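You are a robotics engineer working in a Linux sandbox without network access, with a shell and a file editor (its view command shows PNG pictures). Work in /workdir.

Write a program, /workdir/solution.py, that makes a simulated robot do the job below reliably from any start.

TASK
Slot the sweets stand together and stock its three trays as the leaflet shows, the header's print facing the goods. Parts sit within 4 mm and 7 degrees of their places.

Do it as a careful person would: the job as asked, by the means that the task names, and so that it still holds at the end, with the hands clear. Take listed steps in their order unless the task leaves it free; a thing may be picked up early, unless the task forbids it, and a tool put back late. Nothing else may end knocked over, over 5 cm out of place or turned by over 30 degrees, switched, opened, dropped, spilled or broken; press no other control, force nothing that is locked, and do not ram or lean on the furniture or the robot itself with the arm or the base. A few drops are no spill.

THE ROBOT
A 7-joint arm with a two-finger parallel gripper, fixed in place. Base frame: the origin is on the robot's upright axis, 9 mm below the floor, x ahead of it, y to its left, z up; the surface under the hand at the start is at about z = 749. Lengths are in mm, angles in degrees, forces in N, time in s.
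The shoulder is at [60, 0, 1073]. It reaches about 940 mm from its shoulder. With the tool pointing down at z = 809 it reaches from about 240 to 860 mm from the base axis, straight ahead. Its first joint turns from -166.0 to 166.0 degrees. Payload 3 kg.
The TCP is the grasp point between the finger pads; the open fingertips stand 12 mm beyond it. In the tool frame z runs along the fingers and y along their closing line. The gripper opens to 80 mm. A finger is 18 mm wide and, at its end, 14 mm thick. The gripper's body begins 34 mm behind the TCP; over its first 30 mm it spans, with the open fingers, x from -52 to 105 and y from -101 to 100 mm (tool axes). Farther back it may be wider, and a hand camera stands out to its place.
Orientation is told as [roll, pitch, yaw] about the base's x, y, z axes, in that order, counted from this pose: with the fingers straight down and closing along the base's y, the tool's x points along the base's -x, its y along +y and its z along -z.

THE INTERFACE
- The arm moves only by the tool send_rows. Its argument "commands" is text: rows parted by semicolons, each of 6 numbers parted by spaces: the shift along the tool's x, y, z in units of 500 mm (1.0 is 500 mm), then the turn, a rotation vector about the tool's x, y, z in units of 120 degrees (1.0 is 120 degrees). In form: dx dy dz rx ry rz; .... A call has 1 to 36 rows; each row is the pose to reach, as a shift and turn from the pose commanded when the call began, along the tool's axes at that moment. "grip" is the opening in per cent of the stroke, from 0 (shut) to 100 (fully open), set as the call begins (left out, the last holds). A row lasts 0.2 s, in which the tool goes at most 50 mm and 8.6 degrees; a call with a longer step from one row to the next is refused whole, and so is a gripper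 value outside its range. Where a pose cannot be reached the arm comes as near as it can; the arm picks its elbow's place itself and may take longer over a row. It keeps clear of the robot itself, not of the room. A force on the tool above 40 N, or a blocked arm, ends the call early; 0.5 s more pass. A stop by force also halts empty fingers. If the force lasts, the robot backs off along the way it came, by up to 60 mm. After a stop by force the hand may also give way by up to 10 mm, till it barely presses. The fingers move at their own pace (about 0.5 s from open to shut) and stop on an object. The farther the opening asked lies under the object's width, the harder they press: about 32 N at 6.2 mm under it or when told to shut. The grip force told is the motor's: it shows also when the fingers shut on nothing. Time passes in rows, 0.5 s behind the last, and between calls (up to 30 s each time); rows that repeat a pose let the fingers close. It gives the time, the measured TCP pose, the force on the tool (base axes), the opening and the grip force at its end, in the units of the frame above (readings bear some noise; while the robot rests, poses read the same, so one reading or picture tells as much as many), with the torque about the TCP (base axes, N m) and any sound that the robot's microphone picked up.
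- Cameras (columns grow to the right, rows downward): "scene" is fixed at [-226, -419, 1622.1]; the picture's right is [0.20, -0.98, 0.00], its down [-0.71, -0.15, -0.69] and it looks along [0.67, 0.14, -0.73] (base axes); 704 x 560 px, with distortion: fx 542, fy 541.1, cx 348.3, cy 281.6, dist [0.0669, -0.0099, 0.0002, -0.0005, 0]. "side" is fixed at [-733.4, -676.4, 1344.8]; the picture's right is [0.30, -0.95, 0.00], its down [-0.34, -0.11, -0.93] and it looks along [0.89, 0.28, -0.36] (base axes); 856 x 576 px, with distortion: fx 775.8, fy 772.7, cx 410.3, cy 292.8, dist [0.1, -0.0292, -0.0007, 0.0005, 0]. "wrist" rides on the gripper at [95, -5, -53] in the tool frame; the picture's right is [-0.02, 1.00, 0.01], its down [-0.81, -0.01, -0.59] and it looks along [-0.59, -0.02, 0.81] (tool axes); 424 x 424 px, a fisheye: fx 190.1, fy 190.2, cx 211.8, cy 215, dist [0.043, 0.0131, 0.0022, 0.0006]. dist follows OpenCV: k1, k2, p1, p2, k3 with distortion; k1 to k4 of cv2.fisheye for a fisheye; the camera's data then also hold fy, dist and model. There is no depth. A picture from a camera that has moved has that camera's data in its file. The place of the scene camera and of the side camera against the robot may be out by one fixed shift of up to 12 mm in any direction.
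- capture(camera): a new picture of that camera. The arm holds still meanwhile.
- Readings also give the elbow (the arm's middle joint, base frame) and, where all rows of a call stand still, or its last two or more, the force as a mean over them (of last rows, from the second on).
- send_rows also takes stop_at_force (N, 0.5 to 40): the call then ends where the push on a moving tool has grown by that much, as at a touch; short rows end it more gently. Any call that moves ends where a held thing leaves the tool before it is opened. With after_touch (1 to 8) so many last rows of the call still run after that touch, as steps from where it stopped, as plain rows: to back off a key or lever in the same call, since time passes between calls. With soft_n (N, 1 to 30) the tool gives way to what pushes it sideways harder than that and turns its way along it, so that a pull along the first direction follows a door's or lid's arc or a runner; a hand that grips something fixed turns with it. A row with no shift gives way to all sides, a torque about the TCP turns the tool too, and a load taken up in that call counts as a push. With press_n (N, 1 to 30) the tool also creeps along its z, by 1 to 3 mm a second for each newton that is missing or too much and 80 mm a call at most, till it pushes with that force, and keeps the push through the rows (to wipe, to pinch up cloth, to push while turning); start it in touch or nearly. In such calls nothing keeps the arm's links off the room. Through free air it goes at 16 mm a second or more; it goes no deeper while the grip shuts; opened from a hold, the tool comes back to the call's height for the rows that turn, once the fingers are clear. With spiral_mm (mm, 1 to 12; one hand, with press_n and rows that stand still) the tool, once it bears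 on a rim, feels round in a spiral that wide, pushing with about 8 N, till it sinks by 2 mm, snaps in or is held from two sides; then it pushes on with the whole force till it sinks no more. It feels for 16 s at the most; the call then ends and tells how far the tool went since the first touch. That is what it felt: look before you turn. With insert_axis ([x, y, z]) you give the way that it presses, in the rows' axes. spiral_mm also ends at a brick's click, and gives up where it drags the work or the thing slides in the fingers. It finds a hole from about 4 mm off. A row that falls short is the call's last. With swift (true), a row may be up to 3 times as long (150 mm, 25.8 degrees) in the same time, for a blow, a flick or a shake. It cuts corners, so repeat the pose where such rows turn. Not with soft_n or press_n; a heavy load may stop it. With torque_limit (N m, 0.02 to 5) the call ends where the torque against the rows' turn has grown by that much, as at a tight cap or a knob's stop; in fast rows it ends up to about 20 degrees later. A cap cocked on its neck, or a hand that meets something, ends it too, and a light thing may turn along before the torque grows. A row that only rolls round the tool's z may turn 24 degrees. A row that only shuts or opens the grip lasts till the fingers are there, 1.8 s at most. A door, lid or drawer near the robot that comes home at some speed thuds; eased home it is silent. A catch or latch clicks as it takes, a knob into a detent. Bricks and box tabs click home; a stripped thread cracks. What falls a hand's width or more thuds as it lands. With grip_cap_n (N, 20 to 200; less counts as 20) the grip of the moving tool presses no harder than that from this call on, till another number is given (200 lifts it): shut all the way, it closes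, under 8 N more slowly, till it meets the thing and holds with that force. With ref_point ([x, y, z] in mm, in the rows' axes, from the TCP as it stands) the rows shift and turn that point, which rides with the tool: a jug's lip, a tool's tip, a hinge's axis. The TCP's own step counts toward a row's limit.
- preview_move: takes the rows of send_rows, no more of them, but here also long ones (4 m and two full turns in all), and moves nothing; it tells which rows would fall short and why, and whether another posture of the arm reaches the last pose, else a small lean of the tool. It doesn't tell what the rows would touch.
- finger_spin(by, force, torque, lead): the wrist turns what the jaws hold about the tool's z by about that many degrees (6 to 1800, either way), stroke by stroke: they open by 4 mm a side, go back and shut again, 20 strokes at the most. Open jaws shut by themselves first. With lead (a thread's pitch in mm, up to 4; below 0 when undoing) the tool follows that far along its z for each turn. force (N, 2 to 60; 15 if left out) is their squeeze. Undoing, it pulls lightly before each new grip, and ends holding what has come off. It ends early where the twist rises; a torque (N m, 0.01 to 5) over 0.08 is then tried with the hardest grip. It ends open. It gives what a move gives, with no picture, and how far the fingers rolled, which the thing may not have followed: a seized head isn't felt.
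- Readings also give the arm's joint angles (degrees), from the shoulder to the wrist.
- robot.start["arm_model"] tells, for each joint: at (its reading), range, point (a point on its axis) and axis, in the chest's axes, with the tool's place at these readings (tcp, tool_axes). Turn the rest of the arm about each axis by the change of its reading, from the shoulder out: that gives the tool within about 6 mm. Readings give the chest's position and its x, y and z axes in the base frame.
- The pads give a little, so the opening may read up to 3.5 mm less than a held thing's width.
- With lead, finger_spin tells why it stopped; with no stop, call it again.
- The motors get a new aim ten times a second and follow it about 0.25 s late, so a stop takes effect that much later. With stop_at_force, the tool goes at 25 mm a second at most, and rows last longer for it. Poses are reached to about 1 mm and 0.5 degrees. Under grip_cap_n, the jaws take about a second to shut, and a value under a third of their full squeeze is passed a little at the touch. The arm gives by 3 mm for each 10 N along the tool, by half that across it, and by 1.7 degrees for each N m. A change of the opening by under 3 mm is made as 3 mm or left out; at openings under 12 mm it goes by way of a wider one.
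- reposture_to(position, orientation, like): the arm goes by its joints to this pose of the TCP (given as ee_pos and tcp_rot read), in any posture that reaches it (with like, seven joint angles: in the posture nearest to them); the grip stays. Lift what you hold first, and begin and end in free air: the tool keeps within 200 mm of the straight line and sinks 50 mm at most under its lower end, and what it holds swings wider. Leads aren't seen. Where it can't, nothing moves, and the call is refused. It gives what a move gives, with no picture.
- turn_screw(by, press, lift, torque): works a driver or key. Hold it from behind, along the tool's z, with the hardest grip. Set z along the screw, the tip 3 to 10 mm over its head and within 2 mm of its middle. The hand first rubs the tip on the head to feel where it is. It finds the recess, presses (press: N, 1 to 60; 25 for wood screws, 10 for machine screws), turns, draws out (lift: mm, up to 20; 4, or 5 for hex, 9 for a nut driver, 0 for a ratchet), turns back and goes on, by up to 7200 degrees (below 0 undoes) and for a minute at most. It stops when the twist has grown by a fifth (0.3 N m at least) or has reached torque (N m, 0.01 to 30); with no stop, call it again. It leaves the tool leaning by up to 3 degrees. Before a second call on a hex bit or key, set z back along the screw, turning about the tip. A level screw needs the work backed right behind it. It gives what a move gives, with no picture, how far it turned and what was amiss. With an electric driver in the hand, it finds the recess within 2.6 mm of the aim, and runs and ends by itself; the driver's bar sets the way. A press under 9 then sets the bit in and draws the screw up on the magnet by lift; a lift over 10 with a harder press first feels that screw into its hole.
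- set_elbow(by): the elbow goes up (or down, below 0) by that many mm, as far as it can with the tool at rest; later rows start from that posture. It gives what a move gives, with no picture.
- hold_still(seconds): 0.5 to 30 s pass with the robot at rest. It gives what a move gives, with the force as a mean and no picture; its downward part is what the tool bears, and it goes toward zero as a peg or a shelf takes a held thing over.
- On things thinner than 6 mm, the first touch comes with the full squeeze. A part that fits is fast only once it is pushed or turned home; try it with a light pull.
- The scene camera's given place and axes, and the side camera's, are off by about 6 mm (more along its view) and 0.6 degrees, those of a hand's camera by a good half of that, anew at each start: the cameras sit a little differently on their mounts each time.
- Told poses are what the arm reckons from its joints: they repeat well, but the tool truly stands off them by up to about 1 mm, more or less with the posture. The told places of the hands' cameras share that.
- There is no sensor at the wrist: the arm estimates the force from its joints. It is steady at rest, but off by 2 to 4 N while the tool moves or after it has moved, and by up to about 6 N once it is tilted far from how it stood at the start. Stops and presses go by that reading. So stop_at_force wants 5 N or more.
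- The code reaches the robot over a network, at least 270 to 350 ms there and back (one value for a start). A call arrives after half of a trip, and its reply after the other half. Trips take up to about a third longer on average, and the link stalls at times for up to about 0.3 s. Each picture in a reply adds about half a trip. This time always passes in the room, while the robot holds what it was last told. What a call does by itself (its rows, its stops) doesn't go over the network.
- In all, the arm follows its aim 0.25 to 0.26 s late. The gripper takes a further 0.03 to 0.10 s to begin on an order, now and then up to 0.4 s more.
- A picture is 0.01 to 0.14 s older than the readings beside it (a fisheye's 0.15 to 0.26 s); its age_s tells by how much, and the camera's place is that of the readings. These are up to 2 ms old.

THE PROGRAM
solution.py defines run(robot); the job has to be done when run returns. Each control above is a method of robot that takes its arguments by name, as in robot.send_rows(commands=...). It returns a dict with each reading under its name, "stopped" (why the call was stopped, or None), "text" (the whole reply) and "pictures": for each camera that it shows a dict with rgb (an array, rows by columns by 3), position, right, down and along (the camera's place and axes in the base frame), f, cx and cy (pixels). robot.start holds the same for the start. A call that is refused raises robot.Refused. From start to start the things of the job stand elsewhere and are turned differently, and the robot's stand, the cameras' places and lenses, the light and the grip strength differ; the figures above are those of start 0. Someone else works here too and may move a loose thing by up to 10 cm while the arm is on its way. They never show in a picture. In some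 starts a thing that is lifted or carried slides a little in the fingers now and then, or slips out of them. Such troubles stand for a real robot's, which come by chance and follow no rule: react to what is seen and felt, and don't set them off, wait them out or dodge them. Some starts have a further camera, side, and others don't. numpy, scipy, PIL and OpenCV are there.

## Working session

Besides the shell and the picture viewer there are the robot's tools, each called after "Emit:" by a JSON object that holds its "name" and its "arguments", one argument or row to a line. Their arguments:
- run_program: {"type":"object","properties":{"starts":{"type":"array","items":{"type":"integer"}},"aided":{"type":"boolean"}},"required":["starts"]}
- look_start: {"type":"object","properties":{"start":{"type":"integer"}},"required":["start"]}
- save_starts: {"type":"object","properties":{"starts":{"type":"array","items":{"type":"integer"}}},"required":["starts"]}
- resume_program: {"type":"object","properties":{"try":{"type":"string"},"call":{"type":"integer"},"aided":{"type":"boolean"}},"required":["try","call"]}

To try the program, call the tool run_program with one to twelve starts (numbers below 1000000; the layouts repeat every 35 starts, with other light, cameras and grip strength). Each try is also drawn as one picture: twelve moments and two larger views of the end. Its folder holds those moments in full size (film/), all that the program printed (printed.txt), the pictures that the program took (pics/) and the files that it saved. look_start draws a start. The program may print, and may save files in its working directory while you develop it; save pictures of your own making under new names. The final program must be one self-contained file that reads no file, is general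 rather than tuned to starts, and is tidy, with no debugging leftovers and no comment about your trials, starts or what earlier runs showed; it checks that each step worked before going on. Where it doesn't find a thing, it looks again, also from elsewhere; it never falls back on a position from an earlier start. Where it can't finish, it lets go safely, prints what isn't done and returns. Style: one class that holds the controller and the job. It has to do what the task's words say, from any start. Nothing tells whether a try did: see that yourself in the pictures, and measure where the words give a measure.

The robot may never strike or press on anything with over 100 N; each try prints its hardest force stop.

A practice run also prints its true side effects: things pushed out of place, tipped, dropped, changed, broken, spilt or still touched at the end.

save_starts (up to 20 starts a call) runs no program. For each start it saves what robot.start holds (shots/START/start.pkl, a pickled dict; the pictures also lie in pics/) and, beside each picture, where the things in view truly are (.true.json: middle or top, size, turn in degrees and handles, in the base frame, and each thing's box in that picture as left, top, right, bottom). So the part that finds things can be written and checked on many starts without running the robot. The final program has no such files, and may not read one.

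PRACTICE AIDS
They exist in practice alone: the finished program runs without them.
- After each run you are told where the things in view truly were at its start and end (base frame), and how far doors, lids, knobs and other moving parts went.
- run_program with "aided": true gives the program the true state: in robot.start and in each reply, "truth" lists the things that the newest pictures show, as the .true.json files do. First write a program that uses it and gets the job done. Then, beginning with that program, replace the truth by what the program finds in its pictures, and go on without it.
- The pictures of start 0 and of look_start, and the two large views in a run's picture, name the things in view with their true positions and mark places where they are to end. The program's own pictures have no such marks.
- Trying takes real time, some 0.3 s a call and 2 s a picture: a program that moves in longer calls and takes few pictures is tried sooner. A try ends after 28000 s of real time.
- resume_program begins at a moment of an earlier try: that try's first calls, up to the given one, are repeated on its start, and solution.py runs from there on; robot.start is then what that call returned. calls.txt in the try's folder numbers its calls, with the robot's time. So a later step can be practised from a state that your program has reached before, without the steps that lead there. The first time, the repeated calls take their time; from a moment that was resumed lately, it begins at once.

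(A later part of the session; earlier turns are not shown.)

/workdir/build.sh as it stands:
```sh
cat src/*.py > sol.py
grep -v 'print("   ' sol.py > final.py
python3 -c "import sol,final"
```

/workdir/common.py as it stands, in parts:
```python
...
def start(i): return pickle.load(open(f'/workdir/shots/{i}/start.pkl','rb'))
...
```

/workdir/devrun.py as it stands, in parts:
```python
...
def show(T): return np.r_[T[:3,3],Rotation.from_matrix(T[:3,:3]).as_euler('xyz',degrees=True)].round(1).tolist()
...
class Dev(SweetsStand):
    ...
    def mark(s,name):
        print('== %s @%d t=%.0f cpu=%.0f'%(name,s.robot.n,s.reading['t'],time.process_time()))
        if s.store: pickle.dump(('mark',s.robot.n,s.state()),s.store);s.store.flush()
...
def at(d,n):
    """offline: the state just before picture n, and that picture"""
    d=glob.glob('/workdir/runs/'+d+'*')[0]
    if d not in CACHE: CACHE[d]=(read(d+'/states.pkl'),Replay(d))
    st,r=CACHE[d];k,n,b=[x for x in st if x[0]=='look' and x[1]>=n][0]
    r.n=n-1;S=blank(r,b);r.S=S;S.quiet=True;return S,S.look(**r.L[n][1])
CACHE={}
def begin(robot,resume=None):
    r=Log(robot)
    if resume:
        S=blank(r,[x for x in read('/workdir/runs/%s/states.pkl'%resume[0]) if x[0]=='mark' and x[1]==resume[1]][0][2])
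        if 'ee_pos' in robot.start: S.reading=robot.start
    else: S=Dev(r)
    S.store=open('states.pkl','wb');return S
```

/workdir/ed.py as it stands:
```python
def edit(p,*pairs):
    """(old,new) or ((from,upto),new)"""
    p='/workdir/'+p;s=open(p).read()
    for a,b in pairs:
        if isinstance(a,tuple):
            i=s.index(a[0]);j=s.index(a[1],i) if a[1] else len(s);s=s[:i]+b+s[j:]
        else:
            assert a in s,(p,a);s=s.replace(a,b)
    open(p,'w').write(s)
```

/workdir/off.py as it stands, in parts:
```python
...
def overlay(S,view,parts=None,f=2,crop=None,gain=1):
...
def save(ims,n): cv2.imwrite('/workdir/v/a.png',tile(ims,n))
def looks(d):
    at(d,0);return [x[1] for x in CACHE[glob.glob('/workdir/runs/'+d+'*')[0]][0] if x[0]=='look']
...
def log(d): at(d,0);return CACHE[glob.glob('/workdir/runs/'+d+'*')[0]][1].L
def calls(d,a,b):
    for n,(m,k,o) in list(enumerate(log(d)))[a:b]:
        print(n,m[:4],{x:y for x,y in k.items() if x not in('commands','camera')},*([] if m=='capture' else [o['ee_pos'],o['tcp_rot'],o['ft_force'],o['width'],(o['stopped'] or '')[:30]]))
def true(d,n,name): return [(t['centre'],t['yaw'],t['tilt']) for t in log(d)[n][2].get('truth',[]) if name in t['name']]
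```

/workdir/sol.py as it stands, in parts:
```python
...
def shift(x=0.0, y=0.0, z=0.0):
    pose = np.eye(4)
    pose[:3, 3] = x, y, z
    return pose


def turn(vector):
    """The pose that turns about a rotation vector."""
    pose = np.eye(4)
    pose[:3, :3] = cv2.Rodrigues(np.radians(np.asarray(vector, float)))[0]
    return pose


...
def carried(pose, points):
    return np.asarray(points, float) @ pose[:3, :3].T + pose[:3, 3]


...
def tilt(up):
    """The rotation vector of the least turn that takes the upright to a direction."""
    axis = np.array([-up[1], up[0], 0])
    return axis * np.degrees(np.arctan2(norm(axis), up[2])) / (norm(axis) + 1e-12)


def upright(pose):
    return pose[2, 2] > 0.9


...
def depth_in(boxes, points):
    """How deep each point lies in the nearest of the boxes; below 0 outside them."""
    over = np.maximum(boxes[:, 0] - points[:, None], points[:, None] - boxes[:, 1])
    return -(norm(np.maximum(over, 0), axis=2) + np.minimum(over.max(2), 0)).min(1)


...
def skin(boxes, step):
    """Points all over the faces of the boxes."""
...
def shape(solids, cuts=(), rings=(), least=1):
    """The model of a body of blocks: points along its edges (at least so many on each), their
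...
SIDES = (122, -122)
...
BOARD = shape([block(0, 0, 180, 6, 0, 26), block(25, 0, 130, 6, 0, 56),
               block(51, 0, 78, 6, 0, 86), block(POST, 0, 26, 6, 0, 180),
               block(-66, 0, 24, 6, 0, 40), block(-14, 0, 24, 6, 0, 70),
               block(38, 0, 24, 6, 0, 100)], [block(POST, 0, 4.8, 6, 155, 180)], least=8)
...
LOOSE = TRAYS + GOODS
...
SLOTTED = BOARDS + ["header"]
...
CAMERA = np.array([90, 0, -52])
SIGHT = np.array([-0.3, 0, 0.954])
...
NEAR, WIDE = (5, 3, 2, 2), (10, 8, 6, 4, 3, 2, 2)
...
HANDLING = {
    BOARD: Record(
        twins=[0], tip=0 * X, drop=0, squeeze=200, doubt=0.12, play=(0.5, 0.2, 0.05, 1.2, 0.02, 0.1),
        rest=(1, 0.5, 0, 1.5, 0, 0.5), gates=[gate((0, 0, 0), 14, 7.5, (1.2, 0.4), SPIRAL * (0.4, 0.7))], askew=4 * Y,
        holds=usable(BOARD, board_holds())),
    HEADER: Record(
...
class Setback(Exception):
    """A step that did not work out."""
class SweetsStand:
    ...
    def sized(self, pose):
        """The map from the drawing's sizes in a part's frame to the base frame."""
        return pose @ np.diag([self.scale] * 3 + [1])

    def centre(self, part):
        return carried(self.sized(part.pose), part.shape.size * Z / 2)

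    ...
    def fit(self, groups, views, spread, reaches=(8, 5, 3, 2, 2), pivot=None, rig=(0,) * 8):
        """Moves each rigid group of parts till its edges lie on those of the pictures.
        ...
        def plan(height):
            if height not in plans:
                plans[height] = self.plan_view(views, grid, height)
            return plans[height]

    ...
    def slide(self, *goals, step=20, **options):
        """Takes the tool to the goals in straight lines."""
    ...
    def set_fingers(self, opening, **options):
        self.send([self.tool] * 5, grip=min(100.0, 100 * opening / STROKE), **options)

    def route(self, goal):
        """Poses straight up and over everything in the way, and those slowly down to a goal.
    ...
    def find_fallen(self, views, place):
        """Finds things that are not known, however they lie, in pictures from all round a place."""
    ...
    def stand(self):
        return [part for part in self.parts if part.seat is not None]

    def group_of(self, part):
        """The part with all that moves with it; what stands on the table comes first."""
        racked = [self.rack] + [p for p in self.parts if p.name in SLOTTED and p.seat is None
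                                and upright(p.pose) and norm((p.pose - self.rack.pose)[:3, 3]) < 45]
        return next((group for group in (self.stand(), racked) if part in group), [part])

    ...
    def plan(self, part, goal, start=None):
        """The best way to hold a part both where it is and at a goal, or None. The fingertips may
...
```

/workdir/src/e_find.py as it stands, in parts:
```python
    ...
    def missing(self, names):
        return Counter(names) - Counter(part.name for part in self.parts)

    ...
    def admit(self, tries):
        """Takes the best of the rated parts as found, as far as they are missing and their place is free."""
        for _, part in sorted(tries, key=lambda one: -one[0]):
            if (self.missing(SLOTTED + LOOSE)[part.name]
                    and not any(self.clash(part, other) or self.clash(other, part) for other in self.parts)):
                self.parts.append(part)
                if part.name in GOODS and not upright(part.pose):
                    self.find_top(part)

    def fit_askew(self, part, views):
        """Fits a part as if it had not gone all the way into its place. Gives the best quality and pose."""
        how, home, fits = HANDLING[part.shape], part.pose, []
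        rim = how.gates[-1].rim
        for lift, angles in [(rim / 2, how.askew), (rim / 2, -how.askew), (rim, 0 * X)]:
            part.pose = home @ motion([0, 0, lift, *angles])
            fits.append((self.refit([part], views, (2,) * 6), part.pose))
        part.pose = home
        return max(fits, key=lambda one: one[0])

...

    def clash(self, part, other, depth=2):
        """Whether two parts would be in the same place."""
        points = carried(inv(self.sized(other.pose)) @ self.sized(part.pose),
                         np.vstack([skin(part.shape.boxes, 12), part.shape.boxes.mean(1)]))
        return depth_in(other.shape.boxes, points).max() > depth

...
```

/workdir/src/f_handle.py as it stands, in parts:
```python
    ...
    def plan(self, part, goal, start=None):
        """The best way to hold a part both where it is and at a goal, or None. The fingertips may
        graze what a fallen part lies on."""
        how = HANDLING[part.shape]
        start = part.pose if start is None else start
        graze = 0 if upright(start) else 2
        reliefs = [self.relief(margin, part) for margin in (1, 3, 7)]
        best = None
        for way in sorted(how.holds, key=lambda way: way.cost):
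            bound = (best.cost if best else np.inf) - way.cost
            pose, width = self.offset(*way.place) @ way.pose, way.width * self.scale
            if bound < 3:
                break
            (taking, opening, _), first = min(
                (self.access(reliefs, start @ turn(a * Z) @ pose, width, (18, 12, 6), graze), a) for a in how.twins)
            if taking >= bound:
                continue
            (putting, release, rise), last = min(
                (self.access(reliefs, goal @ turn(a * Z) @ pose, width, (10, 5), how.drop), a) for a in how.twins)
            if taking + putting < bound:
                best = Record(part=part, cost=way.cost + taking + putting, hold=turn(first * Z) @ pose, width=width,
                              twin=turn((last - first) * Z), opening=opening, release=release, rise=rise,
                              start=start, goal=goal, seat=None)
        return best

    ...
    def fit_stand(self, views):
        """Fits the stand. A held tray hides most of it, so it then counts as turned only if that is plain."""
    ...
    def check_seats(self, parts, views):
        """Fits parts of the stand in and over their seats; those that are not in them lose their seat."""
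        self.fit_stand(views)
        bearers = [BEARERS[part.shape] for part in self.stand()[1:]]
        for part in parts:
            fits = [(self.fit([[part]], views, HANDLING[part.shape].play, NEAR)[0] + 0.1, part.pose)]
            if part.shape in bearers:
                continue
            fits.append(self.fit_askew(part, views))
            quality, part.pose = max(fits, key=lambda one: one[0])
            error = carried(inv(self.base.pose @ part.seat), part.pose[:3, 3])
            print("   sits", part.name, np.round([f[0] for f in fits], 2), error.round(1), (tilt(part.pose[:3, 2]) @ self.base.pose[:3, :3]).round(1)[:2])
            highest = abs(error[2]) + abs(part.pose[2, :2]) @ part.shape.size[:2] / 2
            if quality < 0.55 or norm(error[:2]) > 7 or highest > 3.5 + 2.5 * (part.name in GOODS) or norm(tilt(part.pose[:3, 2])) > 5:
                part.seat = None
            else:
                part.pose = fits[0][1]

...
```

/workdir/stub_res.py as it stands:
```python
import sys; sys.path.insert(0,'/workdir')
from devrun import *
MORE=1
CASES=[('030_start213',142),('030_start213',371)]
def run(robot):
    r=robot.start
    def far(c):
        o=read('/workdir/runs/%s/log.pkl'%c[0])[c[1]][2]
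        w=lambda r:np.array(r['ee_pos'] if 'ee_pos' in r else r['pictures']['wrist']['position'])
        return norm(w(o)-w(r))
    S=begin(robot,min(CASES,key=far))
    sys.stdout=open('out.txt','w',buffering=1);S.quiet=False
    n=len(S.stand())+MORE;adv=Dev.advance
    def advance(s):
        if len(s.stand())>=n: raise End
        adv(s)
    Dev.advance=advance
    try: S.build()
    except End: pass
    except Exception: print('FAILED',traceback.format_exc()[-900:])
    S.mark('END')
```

```bash
cd /workdir && python3 - <<'EOF'
from ed import edit
edit('src/f_handle.py',
("        graze = 0 if upright(start) else 2\n","        graze, drop = 2 * (not upright(start)), max(how.drop, 2 * (not upright(goal)))\n"),
("(10, 5), how.drop), a)","(10, 5), drop), a)"))
edit('stub_res.py',("CASES=[('030_start213',142),('030_start213',371)]","CASES=[('037_start20',215),('037_start23',115),('037_start3',147)]"))
EOF
sh build.sh; cp stub_res.py solution.py; tail -2 runs/037_start3/calls.txt | cut -c1-150
```

```text
146 406.8 s send_rows
147 407.1 s capture
```

Emit:
{"name": "resume_program", "arguments": {
  "try": "037_start3",
  "call": 147,
  "aided": true
}}

```text
start 3: the program ran to its end; ended at 516 s after 46 calls; force stops 0; side effects: none; picture: runs/038_start3/film.png
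truly, at the start (base frame, mm): side board middle [673.0, -102.0, 827.0], turned -36.0 degrees; side board middle [701.0, -122.0, 827.0], turned -36.0 degrees; white stand tray middle [547.0, 31.0, 744.0], turned -117.0 degrees; mint gum pack middle [79.0, -543.0, 763.0], turned 128.0 degrees; mint gum pack middle [21.0, -620.0, 763.0], turned 11.0 degrees; lemon drop pack middle [253.0, -392.0, 763.0], turned 46.0 degrees; cherry drop pack middle [94.0, -446.0, 763.0], turned -38.0 degrees; cherry drop pack middle [97.0, -390.0, 763.0], turned -30.0 degrees; black stand tray middle [411.0, -25.0, 744.0], turned 49.0 degrees; hazelnut tube middle [203.0, -505.0, 771.0], turned 74.0 degrees; peanut tube middle [213.0, -317.0, 771.0], turned 169.0 degrees; raisin tube middle [217.0, -255.0, 771.0], turned -133.0 degrees; peanut tube middle [233.0, -606.0, 771.0], turned -154.0 degrees; hazelnut tube middle [151.0, -283.0, 771.0], turned -60.0 degrees; brown stand tray middle [636.0, -16.0, 744.0], turned -126.0 degrees; rose delight pack middle [141.0, -657.0, 770.0], turned -28.0 degrees
truly, at the end (base frame, mm): side board middle [503.0, -194.0, 826.0], turned 52.0 degrees; side board middle [353.0, -387.0, 826.0], turned 52.0 degrees; white stand tray middle [544.0, 32.0, 744.0], turned -119.0 degrees; mint gum pack middle [79.0, -543.0, 763.0], turned 128.0 degrees; mint gum pack middle [21.0, -620.0, 763.0], turned 11.0 degrees; lemon drop pack middle [253.0, -392.0, 763.0], turned 46.0 degrees; cherry drop pack middle [94.0, -446.0, 763.0], turned -38.0 degrees; cherry drop pack middle [97.0, -390.0, 763.0], turned -30.0 degrees; black stand tray middle [411.0, -25.0, 744.0], turned 49.0 degrees; hazelnut tube middle [203.0, -505.0, 771.0], turned 74.0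 degrees; peanut tube middle [213.0, -317.0, 771.0], turned 169.0 degrees; raisin tube middle [217.0, -255.0, 771.0], turned -133.0 degrees; peanut tube middle [233.0, -606.0, 771.0], turned -154.0 degrees; hazelnut tube middle [151.0, -283.0, 771.0], turned -60.0 degrees; brown stand tray middle [636.0, -16.0, 744.0], turned -126.0 degrees; rose delight pack middle [141.0, -657.0, 770.0], turned -28.0 degrees
```

```bash
cd /workdir && cut -c1-170 runs/038_start3/out.txt | head -40
```

```text
== side board @0 t=407 cpu=3
   plan side board cost 42.4 open 18/10 rise 0.0 [76.2, 13.3, 123.7, -0.0, -45.0, -90.0] [508.0, -2.0, -304.0, -39.0, 23.0, 57.0]
   width 24.6 25.7 38.2
   gate [0 0] [0. 0.] True [-0.4 -1.4 -5.3] 5.9
   off [-1.3 -2.4  1.7 -1.1  1.   0.5] [-2.1, -0.6, 11.3]
   press [ 544.  -51. -284.   -0.    0.   -3.] [ 0.7 -0.5  0.5] [-1.5, 1.3, 17.4]
   sits side board [1.03 0.93] [-0.3  0.4  0. ] [2.1 0. ]
   sits side board [1.03 0.91] [-0.2 -0.8 -0. ] [-0.8  0. ]
   leant -2.6
   plan side board cost 8.9 open 18/10 rise 0.0 [19.8, 0.0, 83.1, 0.0, -20.0, 0.0] [466.0, -23.0, -252.0, 3.0, 20.0, 165.0]
   width 5.5 5.9 38.1
   sits side board [0.99 0.9 ] [-0.1  0.2  0. ] [ 1.3 -0. ]
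   sits side board [1.01 0.9 ] [-0.  -0.6 -0. ] [-1.  0.]
== END @46 t=515 cpu=12
```

Emit:
{"name": "resume_program", "arguments": {
  "try": "037_start23",
  "call": 115,
  "aided": true
}}

```text
start 23: the program ran to its end; ended at 390 s after 29 calls; force stops 1, the hardest at 40 N; side effects: none; picture: runs/039_start23/film.png
truly, at the start (base frame, mm): side board middle [647.0, 406.0, 824.0], turned 2.0 degrees; side board middle [680.0, 407.0, 824.0], turned 2.0 degrees; white stand tray middle [493.0, 500.0, 743.0], turned -80.0 degrees; mint gum pack middle [331.0, 126.0, 762.0], turned 40.0 degrees; mint gum pack middle [370.0, 17.0, 762.0], turned 115.0 degrees; lemon drop pack middle [382.0, -44.0, 762.0], turned -33.0 degrees; cherry drop pack middle [394.0, -283.0, 762.0], turned 141.0 degrees; cherry drop pack middle [584.0, -54.0, 762.0], turned 83.0 degrees; black stand tray middle [323.0, 472.0, 743.0], turned -92.0 degrees; hazelnut tube middle [600.0, -318.0, 769.0], turned -72.0 degrees; peanut tube middle [658.0, -197.0, 769.0], turned -43.0 degrees; raisin tube middle [475.0, -246.0, 769.0], turned -172.0 degrees; peanut tube middle [727.0, -156.0, 769.0], turned -137.0 degrees; hazelnut tube middle [478.0, -83.0, 769.0], turned -149.0 degrees; brown stand tray middle [392.0, 504.0, 743.0], turned -90.0 degrees; rose delight pack middle [725.0, 87.0, 769.0], turned 48.0 degrees
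truly, at the end (base frame, mm): side board middle [587.0, 34.0, 823.0], turned 103.0 degrees; side board middle [535.0, 264.0, 823.0], turned 103.0 degrees; white stand tray middle [493.0, 500.0, 743.0], turned -80.0 degrees; mint gum pack middle [331.0, 126.0, 762.0], turned 40.0 degrees; mint gum pack middle [370.0, 17.0, 762.0], turned 115.0 degrees; lemon drop pack middle [382.0, -44.0, 762.0], turned -33.0 degrees; cherry drop pack middle [394.0, -283.0, 762.0], turned 141.0 degrees; cherry drop pack middle [584.0, -54.0, 762.0], turned 83.0 degrees; black stand tray middle [323.0, 472.0, 743.0], turned -92.0 degrees; hazelnut tube middle [600.0, -318.0, 769.0], turned -72.0 degrees; peanut tube middle [658.0, -197.0, 769.0], turned -43.0 degrees; raisin tube middle [475.0, -246.0, 769.0], turned -172.0 degrees; peanut tube middle [727.0, -156.0, 769.0], turned -137.0 degrees; hazelnut tube middle [478.0, -83.0, 769.0], turned -149.0 degrees; brown stand tray middle [389.0, 504.0, 743.0], turned -90.0 degrees; rose delight pack middle [725.0, 87.0, 769.0], turned 48.0 degrees
```

Emit:
{"name": "resume_program", "arguments": {
  "try": "037_start20",
  "call": 215,
  "aided": true
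}}

```text
start 20: the program ran to its end; ended at 653 s after 28 calls; force stops 0; side effects: none; picture: runs/040_start20/film.png
truly, at the start (base frame, mm): side board middle [91.0, 737.0, 828.0], turned 44.0 degrees; side board middle [116.0, 761.0, 828.0], turned 44.0 degrees; white stand tray middle [-36.0, 604.0, 747.0], turned -60.0 degrees; mint gum pack middle [557.0, 247.0, 765.0], turned -73.0 degrees; mint gum pack middle [442.0, 582.0, 765.0], turned 1.0 degrees; lemon drop pack middle [547.0, 411.0, 765.0], turned -16.0 degrees; cherry drop pack middle [517.0, 341.0, 765.0], turned 88.0 degrees; cherry drop pack middle [487.0, 475.0, 765.0], turned -89.0 degrees; black stand tray middle [40.0, 669.0, 747.0], turned -49.0 degrees; hazelnut tube middle [400.0, 130.0, 773.0], turned -173.0 degrees; peanut tube middle [401.0, 259.0, 773.0], turned -157.0 degrees; raisin tube middle [486.0, 400.0, 773.0], turned 41.0 degrees; peanut tube middle [538.0, 164.0, 773.0], turned -76.0 degrees; hazelnut tube middle [717.0, 158.0, 773.0], turned 121.0 degrees; brown stand tray middle [175.0, 359.0, 747.0], turned 143.0 degrees; rose delight pack middle [497.0, 49.0, 773.0], turned -135.0 degrees
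truly, at the end (base frame, mm): side board middle [174.0, 545.0, 827.0], turned -29.0 degrees; side board middle [380.0, 428.0, 827.0], turned -30.0 degrees; white stand tray middle [-36.0, 604.0, 747.0], turned -60.0 degrees; mint gum pack middle [557.0, 247.0, 765.0], turned -73.0 degrees; mint gum pack middle [454.0, 193.0, 765.0], turned -90.0 degrees; lemon drop pack middle [547.0, 411.0, 765.0], turned -16.0 degrees; cherry drop pack middle [517.0, 341.0, 765.0], turned 88.0 degrees; cherry drop pack middle [487.0, 475.0, 765.0], turned -89.0 degrees; black stand tray middle [40.0, 669.0, 747.0], turned -49.0 degrees; hazelnut tube middle [400.0, 130.0, 773.0], turned -173.0 degrees; peanut tube middle [401.0, 259.0, 773.0], turned -157.0 degrees; raisin tube middle [486.0, 400.0, 773.0], turned 41.0 degrees; peanut tube middle [538.0, 164.0, 773.0], turned -76.0 degrees; hazelnut tube middle [717.0, 158.0, 773.0], turned 121.0 degrees; brown stand tray middle [175.0, 359.0, 747.0], turned 143.0 degrees; rose delight pack middle [497.0, 49.0, 773.0], turned -135.0 degrees
```

```bash
cd /workdir; cut -c1-200 runs/039_start23/out.txt | head -20; python3 - <<'EOF'
from off import *
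calls('039_start23',4,16)
for n in range(6,12):
    o=log('039_start23')[n][2]
    if 'joint angles' in o: print(n,o['joint angles'],o['elbow'])
# why were the first finds in 20 and 8 not admitted?
for d in ('037_start20','037_start8'):
    print(d,looks(d)[14:45])
EOF
```

```text
== side board @0 t=319 cpu=2
   plan side board cost 42.0 open 18/10 rise 0.0 [73.4, 13.3, 119.2, -0.0, -45.0, -90.0] [611.0, 51.0, -305.0, -42.0, 17.0, 67.0]
   width 23.7 24.8 31.2
   gate [0 0] [0. 0.] True [ 0.   0.7 -6.1] 4.9
   off [ 0.3  0.2  0.9 -0.5  0.1  0.3] [-2.3, 1.6, 3.0]
   press [ 589.    5. -287.   -0.    0.   -8.] [1.  0.1 0.4] [-2.8, 3.3, 14.7]
  !22 [-0.1, 0.6, 2.3] ['stops so far: 1, the hardest at 40 N', 'stopped in row 4: the force on the tool passed its limit at 40 N (the readings are from after the stop)']
   sits side board [1.01 0.93] [-0.5  0.1  0. ] [0.3 0. ]
   sits side board [0.85 0.86] [-0.6 -0.4 -1.4] [-2.4  0.7]
== END @29 t=389 cpu=6
4 capt {}
5 send {'stop_at_force': 9} [447.6, 471.5, 769.0] [-1.0, 45.0, 117.3] [2.2, -0.1, -2.3] 42.9 
6 send {'grip': 0.0, 'grip_cap_n': 200} [447.6, 471.5, 769.1] [-0.9, 44.9, 117.3] [2.1, 0.0, -2.1] 23.7 
7 send {} [447.8, 471.3, 794.0] [-0.9, 44.9, 117.3] [3.7, 1.5, -4.2] 23.7 
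8 send {} [521.1, 9.3, 946.9] [0.2, -45.0, 101.9] [-1.1, 2.9, 3.2] 23.7 
9 send {} [521.3, 9.1, 887.9] [-0.3, -45.0, 102.4] [-1.6, 1.1, 4.3] 23.7 
10 capt {}
11 send {} [515.9, 6.6, 889.5] [0.5, -45.4, 101.3] [-0.8, 3.5, 1.6] 23.7 
12 send {'stop_at_force': 9} [515.7, 6.8, 872.4] [-0.2, -44.6, 102.1] [-2.7, 3.6, 1.3] 23.7 
13 capt {}
14 send {'stop_at_force': 15.0} [515.8, 4.8, 862.3] [0.0, -45.3, 102.0] [-4.3, 4.0, 4.9] 23.7 
15 send {'stop_at_force': 10} [515.8, 4.6, 856.0] [0.1, -45.5, 102.2] [-2.3, 1.6, 3.0] 23.7 stopped in row 7: the force on
6 [50.9, 52.2, 12.4, 87.8, -47.8, 77.3, -29.9] [234.8, 243.0, 1203.0]
7 [50.6, 49.2, 12.9, 89.2, -47.2, 78.5, -30.9] [230.9, 237.1, 1218.9]
8 [-17.9, 7.5, 5.0, 131.2, 42.2, 70.2, -140.1] [179.2, -31.1, 1376.0]
9 [-17.6, 14.6, 5.4, 131.5, 44.3, 64.1, -145.3] [213.8, -41.0, 1358.0]
11 [-17.9, 14.0, 5.1, 132.2, 44.2, 64.7, -145.0] [211.1, -41.1, 1359.9]
037_start20 [50, 59, 69, 72, 75, 79, 82, 85, 88, 91, 94, 97, 100, 103, 106, 109, 112, 116, 119, 122, 125, 128, 131, 134, 137, 140, 143, 146, 149, 154, 157]
037_start8 [49, 56, 61, 69, 79, 82, 85, 89, 92, 95, 98, 101, 104, 107, 110, 113, 116, 119, 122, 126, 129, 132, 135, 138, 141, 144, 147, 150, 153, 156, 159]
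```

```bash
cd /workdir && python3 - <<'EOF'
from off import *
calls('039_start23',17,24)
for n in range(18,24):
    o=log('039_start23')[n]
    if 'joint angles' in o[2]: print(n,o[2]['joint angles'],o[2]['elbow'])
print(log('039_start23')[22][1]['commands'][:400])
for d,V in (('037_start20',[79, 82, 85, 88, 91, 94]),('037_start8',[89, 92, 95, 98, 101, 104])):
    W=[at(d,n) for n in V];S=W[-1][0];W=[w[1] for w in W]
    place=np.r_[log(d)[looks(d)[looks(d).index(V[0])-3]-3][2]['ee_pos'][:2],S.table]
    def admit(tries):
        for q,p in tries:
            def dep(a,b): return depth_in(b.shape.boxes,carried(inv(S.sized(b.pose))@S.sized(a.pose),np.vstack([skin(a.shape.boxes,12),a.shape.boxes.mean(1)]))).max()
            print(q,show(p.pose),[(o.name,dep(p,o).round(1),dep(o,p).round(1)) for o in S.parts if max(dep(p,o),dep(o,p))>0])
    S.admit=admit;S.find_fallen(W,place)
    print([(p.name,show(p.pose)) for p in S.group_of(S.rack)])
    S=at(d,looks(d)[-1])[0];print([(p.name,show(p.pose)) for p in S.group_of(S.rack)])
EOF
```

```text
17 send {} [515.8, 4.5, 900.9] [0.1, -45.5, 102.2] [-1.5, 2.2, -0.3] 34.6 
18 send {} [646.9, 48.9, 878.0] [-0.1, -0.2, -2.9] [-1.3, 0.0, 0.7] 34.6 
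19 send {} [646.5, 48.4, 815.8] [0.2, 0.4, -2.9] [-1.5, 1.9, 0.7] 34.6 
20 send {'grip': 0.0} [646.5, 48.4, 815.9] [0.2, 0.4, -2.9] [-1.4, 2.0, 0.7] 0.0 
21 send {'stop_at_force': 25} [647.9, 48.7, 786.3] [0.1, -0.1, -2.9] [-2.8, 3.3, 14.7] 0.0 
22 send {} [647.9, 48.7, 786.5] [0.1, 0.1, -3.0] [-0.1, 0.6, 2.3] 0.0 stopped in row 4: the force on
23 send {} [565.6, 53.0, 993.6] [-0.1, 0.4, 156.7] [-2.4, 0.5, 0.1] 0.0 
18 [13.9, 22.7, -9.3, 119.1, 5.6, 38.4, 3.9] [254.0, 35.0, 1333.0]
19 [12.5, 30.2, -7.7, 118.1, 7.7, 32.5, 2.3] [286.2, 38.9, 1304.9]
20 [12.5, 30.1, -7.7, 118.2, 7.7, 32.5, 2.3] [286.2, 38.9, 1304.9]
21 [12.1, 34.1, -7.0, 117.3, 8.3, 29.0, 2.0] [300.9, 41.0, 1288.8]
22 [12.1, 34.0, -7.0, 117.2, 8.2, 29.3, 2.1] [300.9, 41.0, 1288.8]
23 [-4.2, -1.3, 10.1, 132.5, 0.2, 48.4, -150.9] [135.0, 9.0, 1390.8]
0.000181 -0.000014 -0.005924 0.000083 0.000083 0.000031; 0.000362 -0.000029 -0.011848 0.000167 0.000167 0.000063; 0.000543 -0.000043 -0.017772 0.000250 0.000250 0.000094; 0.000724 -0.000057 -0.023697 0.000333 0.000333 0.000125; 0.000905 -0.000072 -0.029621 0.000417 0.000417 0.000157; 0.001086 -0.000086 -0.035545 0.000500 0.000500 0.000188; 0.001268 -0.000100 -0.041469 0.000584 0.000583 0.000219; 0
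   fallen []
[('rack', [115.2, 760.6, 736.6, 0.0, 0.0, 44.0]), ('header', [139.2, 785.3, 741.4, -0.0, -0.9, -136.0]), ('side board', [114.4, 759.9, 741.4, -0.3, 0.0, 133.5])]
[('rack', [115.1, 760.4, 736.6, 0.0, 0.0, 43.9]), ('header', [138.8, 783.6, 741.5, -0.0, -4.0, -136.1])]
   fallen [('side board', np.float64(0.89))]
0.8851888058961035 [750.0, 160.8, 806.4, -90.0, 49.1, -30.9] [('header', np.float64(1.4), np.float64(2.3))]
[('rack', [753.9, 294.5, 737.8, 0.0, 0.0, -31.0]), ('header', [784.2, 276.2, 742.8, -0.0, 1.5, 149.1]), ('side board', [754.2, 294.6, 742.8, -0.0, -0.0, 59.1])]
[('rack', [753.8, 294.8, 737.8, 0.0, 0.0, -31.1]), ('header', [784.4, 276.3, 742.9, -0.0, 4.0, 149.0])]
```

```bash
cd /workdir && grep -l "passed its limit" runs/0[2-4]*/out.txt | tr '\n' ' '; grep -h -B1 "passed its limit" runs/0{22,26,30}*/out.txt | cut -c1-140 | head -20; python3 - <<'EOF'
from off import *
d='039_start23'
print(log(d)[22][2]['text'][:900])
print(true(d,looks(d)[-1],'board'))
ims=[]
for n in looks(d)[-2:]:
    S,v=at(d,n);ims.append(overlay(S,v,parts=S.stand(),f=2,crop=(20,40,404,300)))
save(ims,2)
EOF
```

```text
runs/022_start18/out.txt runs/022_start25/out.txt runs/030_start213/out.txt runs/036_start25/out.txt runs/039_start23/out.txt    press 7.9 [ 513.    1. -284.   -0.    0.   15.] [ 1.   0.1 -0.1] [-5.5, -2.9, 19.6]
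  !97 [-0.4, -0.3, 1.8] ['stops so far: 1, the hardest at 40 N', 'stopped in row 2: the force on the tool passed its limit at 40 N (the read
--
   press 8.0 [ 363.    5. -277.   -0.    0.    1.] [-0.   0.3  0.4] [-2.5, 0.3, 7.7]
  !53 [0.2, 0.7, 1.8] ['stops so far: 1, the hardest at 40 N', 'stopped in row 2: the force on the tool passed its limit at 40 N (the readin
--
   width 47.2 47.6 41.1
  !525 [0.7, -0.5, -0.9] ['stops so far: 1, the hardest at 62 N', 'stopped in row 2: the force on the tool passed its limit at 62 N (the rea
--
   width 47.2 47.6 41.2
  !600 [-0.3, 1.1, 0.8] ['stops so far: 2, the hardest at 62 N', 'stopped in row 2: the force on the tool passed its limit at 40 N (the read
t: 374.0
ee_pos: [647.9, 48.7, 786.5]
tcp_rot: [0.1, 0.1, -3.0]
ft_force: [-0.1, 0.6, 2.3]
ft_torque: [-0.18, -0.02, 0.04]
width: 0.0
finger_force: 0.1
joint angles: [12.1, 34.0, -7.0, 117.2, 8.2, 29.3, 2.1]
elbow: [300.9, 41.0, 1288.8]
joints allow a turn about the tool's z of: [150.0, -250.0]
chest position: [-0.0, 0.0, 1073.1]
chest axes: [[1.0, 0.0, 0.0], [0.0, 1.0, 0.0], [0.0, 0.0, 1.0]]
stops so far: 1, the hardest at 40 N
stopped in row 4: the force on the tool passed its limit at 40 N (the readings are from after the stop); the commanded pose is now the measured one
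[([587.0, 34.0, 823.0], 103.0, 2), ([535.0, 264.0, 823.0], 103.0, 1)]
```

View /workdir/v/a.png

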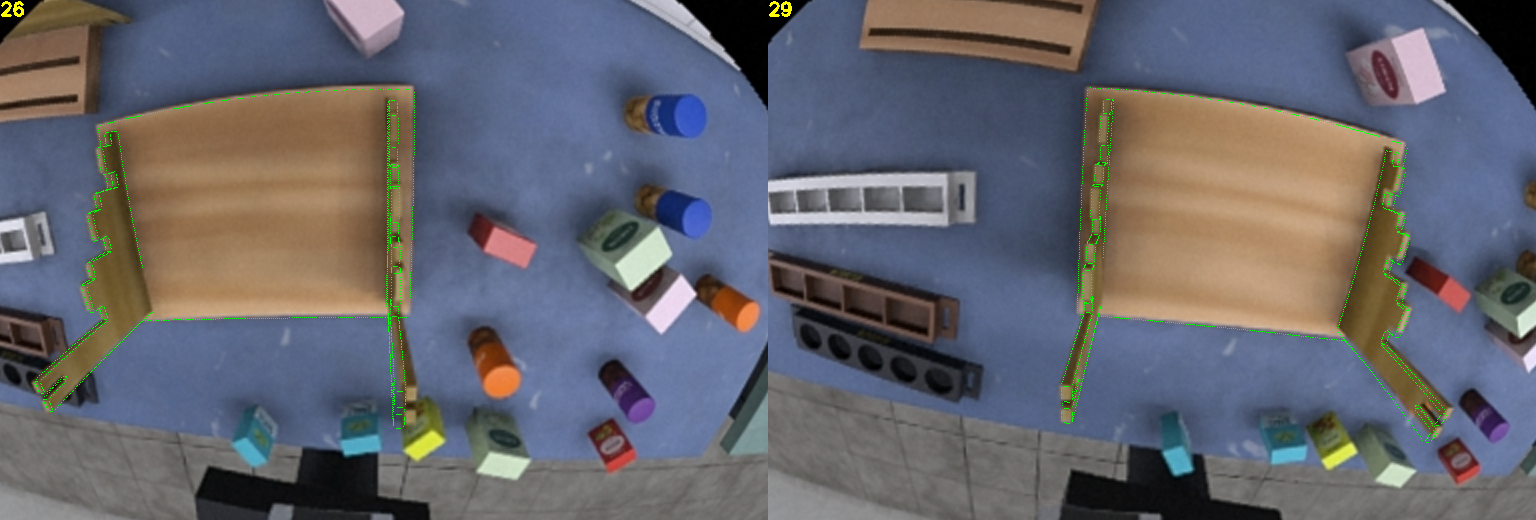

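```bash
cd /workdir && python3 - <<'EOF'
from ed import edit
edit('src/e_find.py',
('''            if (self.missing(SLOTTED + LOOSE)[part.name]
                    and not any(self.clash(part, other) or self.clash(other, part) for other in self.parts)):
''','''            if self.missing(SLOTTED + LOOSE)[part.name] and not any(
                    norm(self.centre(part) - self.centre(other)) < 15
                    or self.clash(part, other, 4) or self.clash(other, part, 4) for other in self.parts):
'''),
('def clash(self, part, other, depth=2):\n        """Whether two parts would be in the same place."""','def clash(self, part, other, depth):\n        """Whether a part would be in another one by more than a depth."""'))
edit('src/f_handle.py',
('''            fits = [(self.fit([[part]], views, HANDLING[part.shape].play, NEAR)[0] + 0.1, part.pose)]
            if part.shape in bearers:
                continue
            fits.append(self.fit_askew(part, views))
''','''            seated = self.fit_seated(part, views)
            if part.shape in bearers:
                continue
            fits = [(seated + 0.1, part.pose), self.fit_askew(part, views)]
'''))
edit('src/e_find.py',
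('    def fit_askew(','''    def fit_seated(self, part, views):
        """Fits a part within the play of its seat, in which a board can lean either way."""
        home, fits = part.pose, []
        for lean in (0, 2, -2) if part.shape is BOARD else (0,):
            part.pose = home @ turn(lean * X)
            fits.append((self.fit([[part]], views, HANDLING[part.shape].play, NEAR)[0] - 0.03 * bool(lean), part.pose))
        quality, part.pose = max(fits, key=lambda one: one[0])
        return quality

    def fit_askew('''))
EOF
sh build.sh; grep -n "clash(" src/*.py | cut -c1-170; cat > t28.py <<'EOF'
from off import *
from multiprocessing import Pool
def one(d):
    CACHE.clear();L=looks(d);out=[];LG=log(d)
    for a,b in zip(L,L[1:]):
        if b-a>4 or a<40: continue
        st=CACHE[list(CACHE)[0]][0]
        S,v=at(d,b)
        if S.held or len(S.stand())<2: continue
        u=at(d,a)[1]
        t=[carried(S.sized(S.base.pose),[20,.8*y,90]) for y in SIDES]
        if max(norm(carried(w.tool,CAMERA+270*SIGHT)[:2]-x[:2]) for w,x in zip((u,v),t))>12: continue
        try: S.fit_stand([u,v])
        except Setback: continue
        for p in S.stand():
            if p.shape is BOARD:
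                h=p.pose;R=[]
                for l in (0,2,-2):
                    p.pose=h@turn(l*X);q=S.fit([[p]],[u,v],HANDLING[BOARD].play,NEAR)[0];R.append((round(q,2),(tilt(p.pose[:3,2])@S.base.pose[:3,:3])[0].round(1)))
                p.pose=h;out.append(R)
                if max(R)[0]>R[0][0]+.03: print(d,b,len(S.stand()),np.array(R).tolist(),flush=True)
    return len(out)
if __name__=='__main__':
    with Pool(2) as p: print(sum(p.map(one,['039_start23']+[x[5:] for x in sorted(glob.glob('runs/030_*')+glob.glob('runs/026_*'))],1)))
EOF
timeout 560 python3 t28.py
```

```text
src/e_find.py:166:                    or self.clash(part, other, 4) or self.clash(other, part, 4) for other in self.parts):
src/e_find.py:203:                    if quality > 0.7 and not any(self.clash(part, other, -8) for other in self.parts if other.name in SLOTTED):
src/e_find.py:231:    def clash(self, part, other, depth):
src/f_handle.py:404:                    self.clash(new_part(part.name, change @ part.pose), other, -8)
026_start34 337 7 [[0.78, -0.6], [0.82, -0.6], [0.52, -2.6]]
244
```

```bash
cd /workdir && cat > stub_drop3.py <<'EOF'
"""whole job, letting a tray and three goods go on their way, to practise picking them up again"""
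import sys; sys.path.insert(0,'/workdir')
from devrun import *
def run(robot):
    S=begin(robot)
    sys.stdout=open('out.txt','w',buffering=1)
    rng=np.random.default_rng(int(abs(robot.start['ee_pos'][1])*10)+7)
    when={int(rng.integers(a,b)) for a,b in [(3,6),(7,12),(12,17),(17,21)]}
    ins=Dev.insert
    def insert(s,plan):
        if len(s.stand()) in when:
            when.remove(len(s.stand()))
            over,_=s.route(shift(z=60)@s.base.pose@plan.seat@plan.twin@plan.hold)
            k=max(1,int(len(over)*rng.uniform(.2,1)));s.slide(*over[:k],step=45);print('LET GO',plan.part.name,k,len(over),show(inv(s.base.pose)@plan.part.pose)[:3])
            s.held=None;s.set_fingers(plan.width+14);s.parts.remove(plan.part);raise Setback('let go')
        ins(s,plan)
    Dev.insert=insert
    try: S.run();S.mark('END')
    except Exception: print('FAILED',traceback.format_exc()[-900:])
EOF
cp stub_drop3.py solution.py
```

```text
(no output)
```

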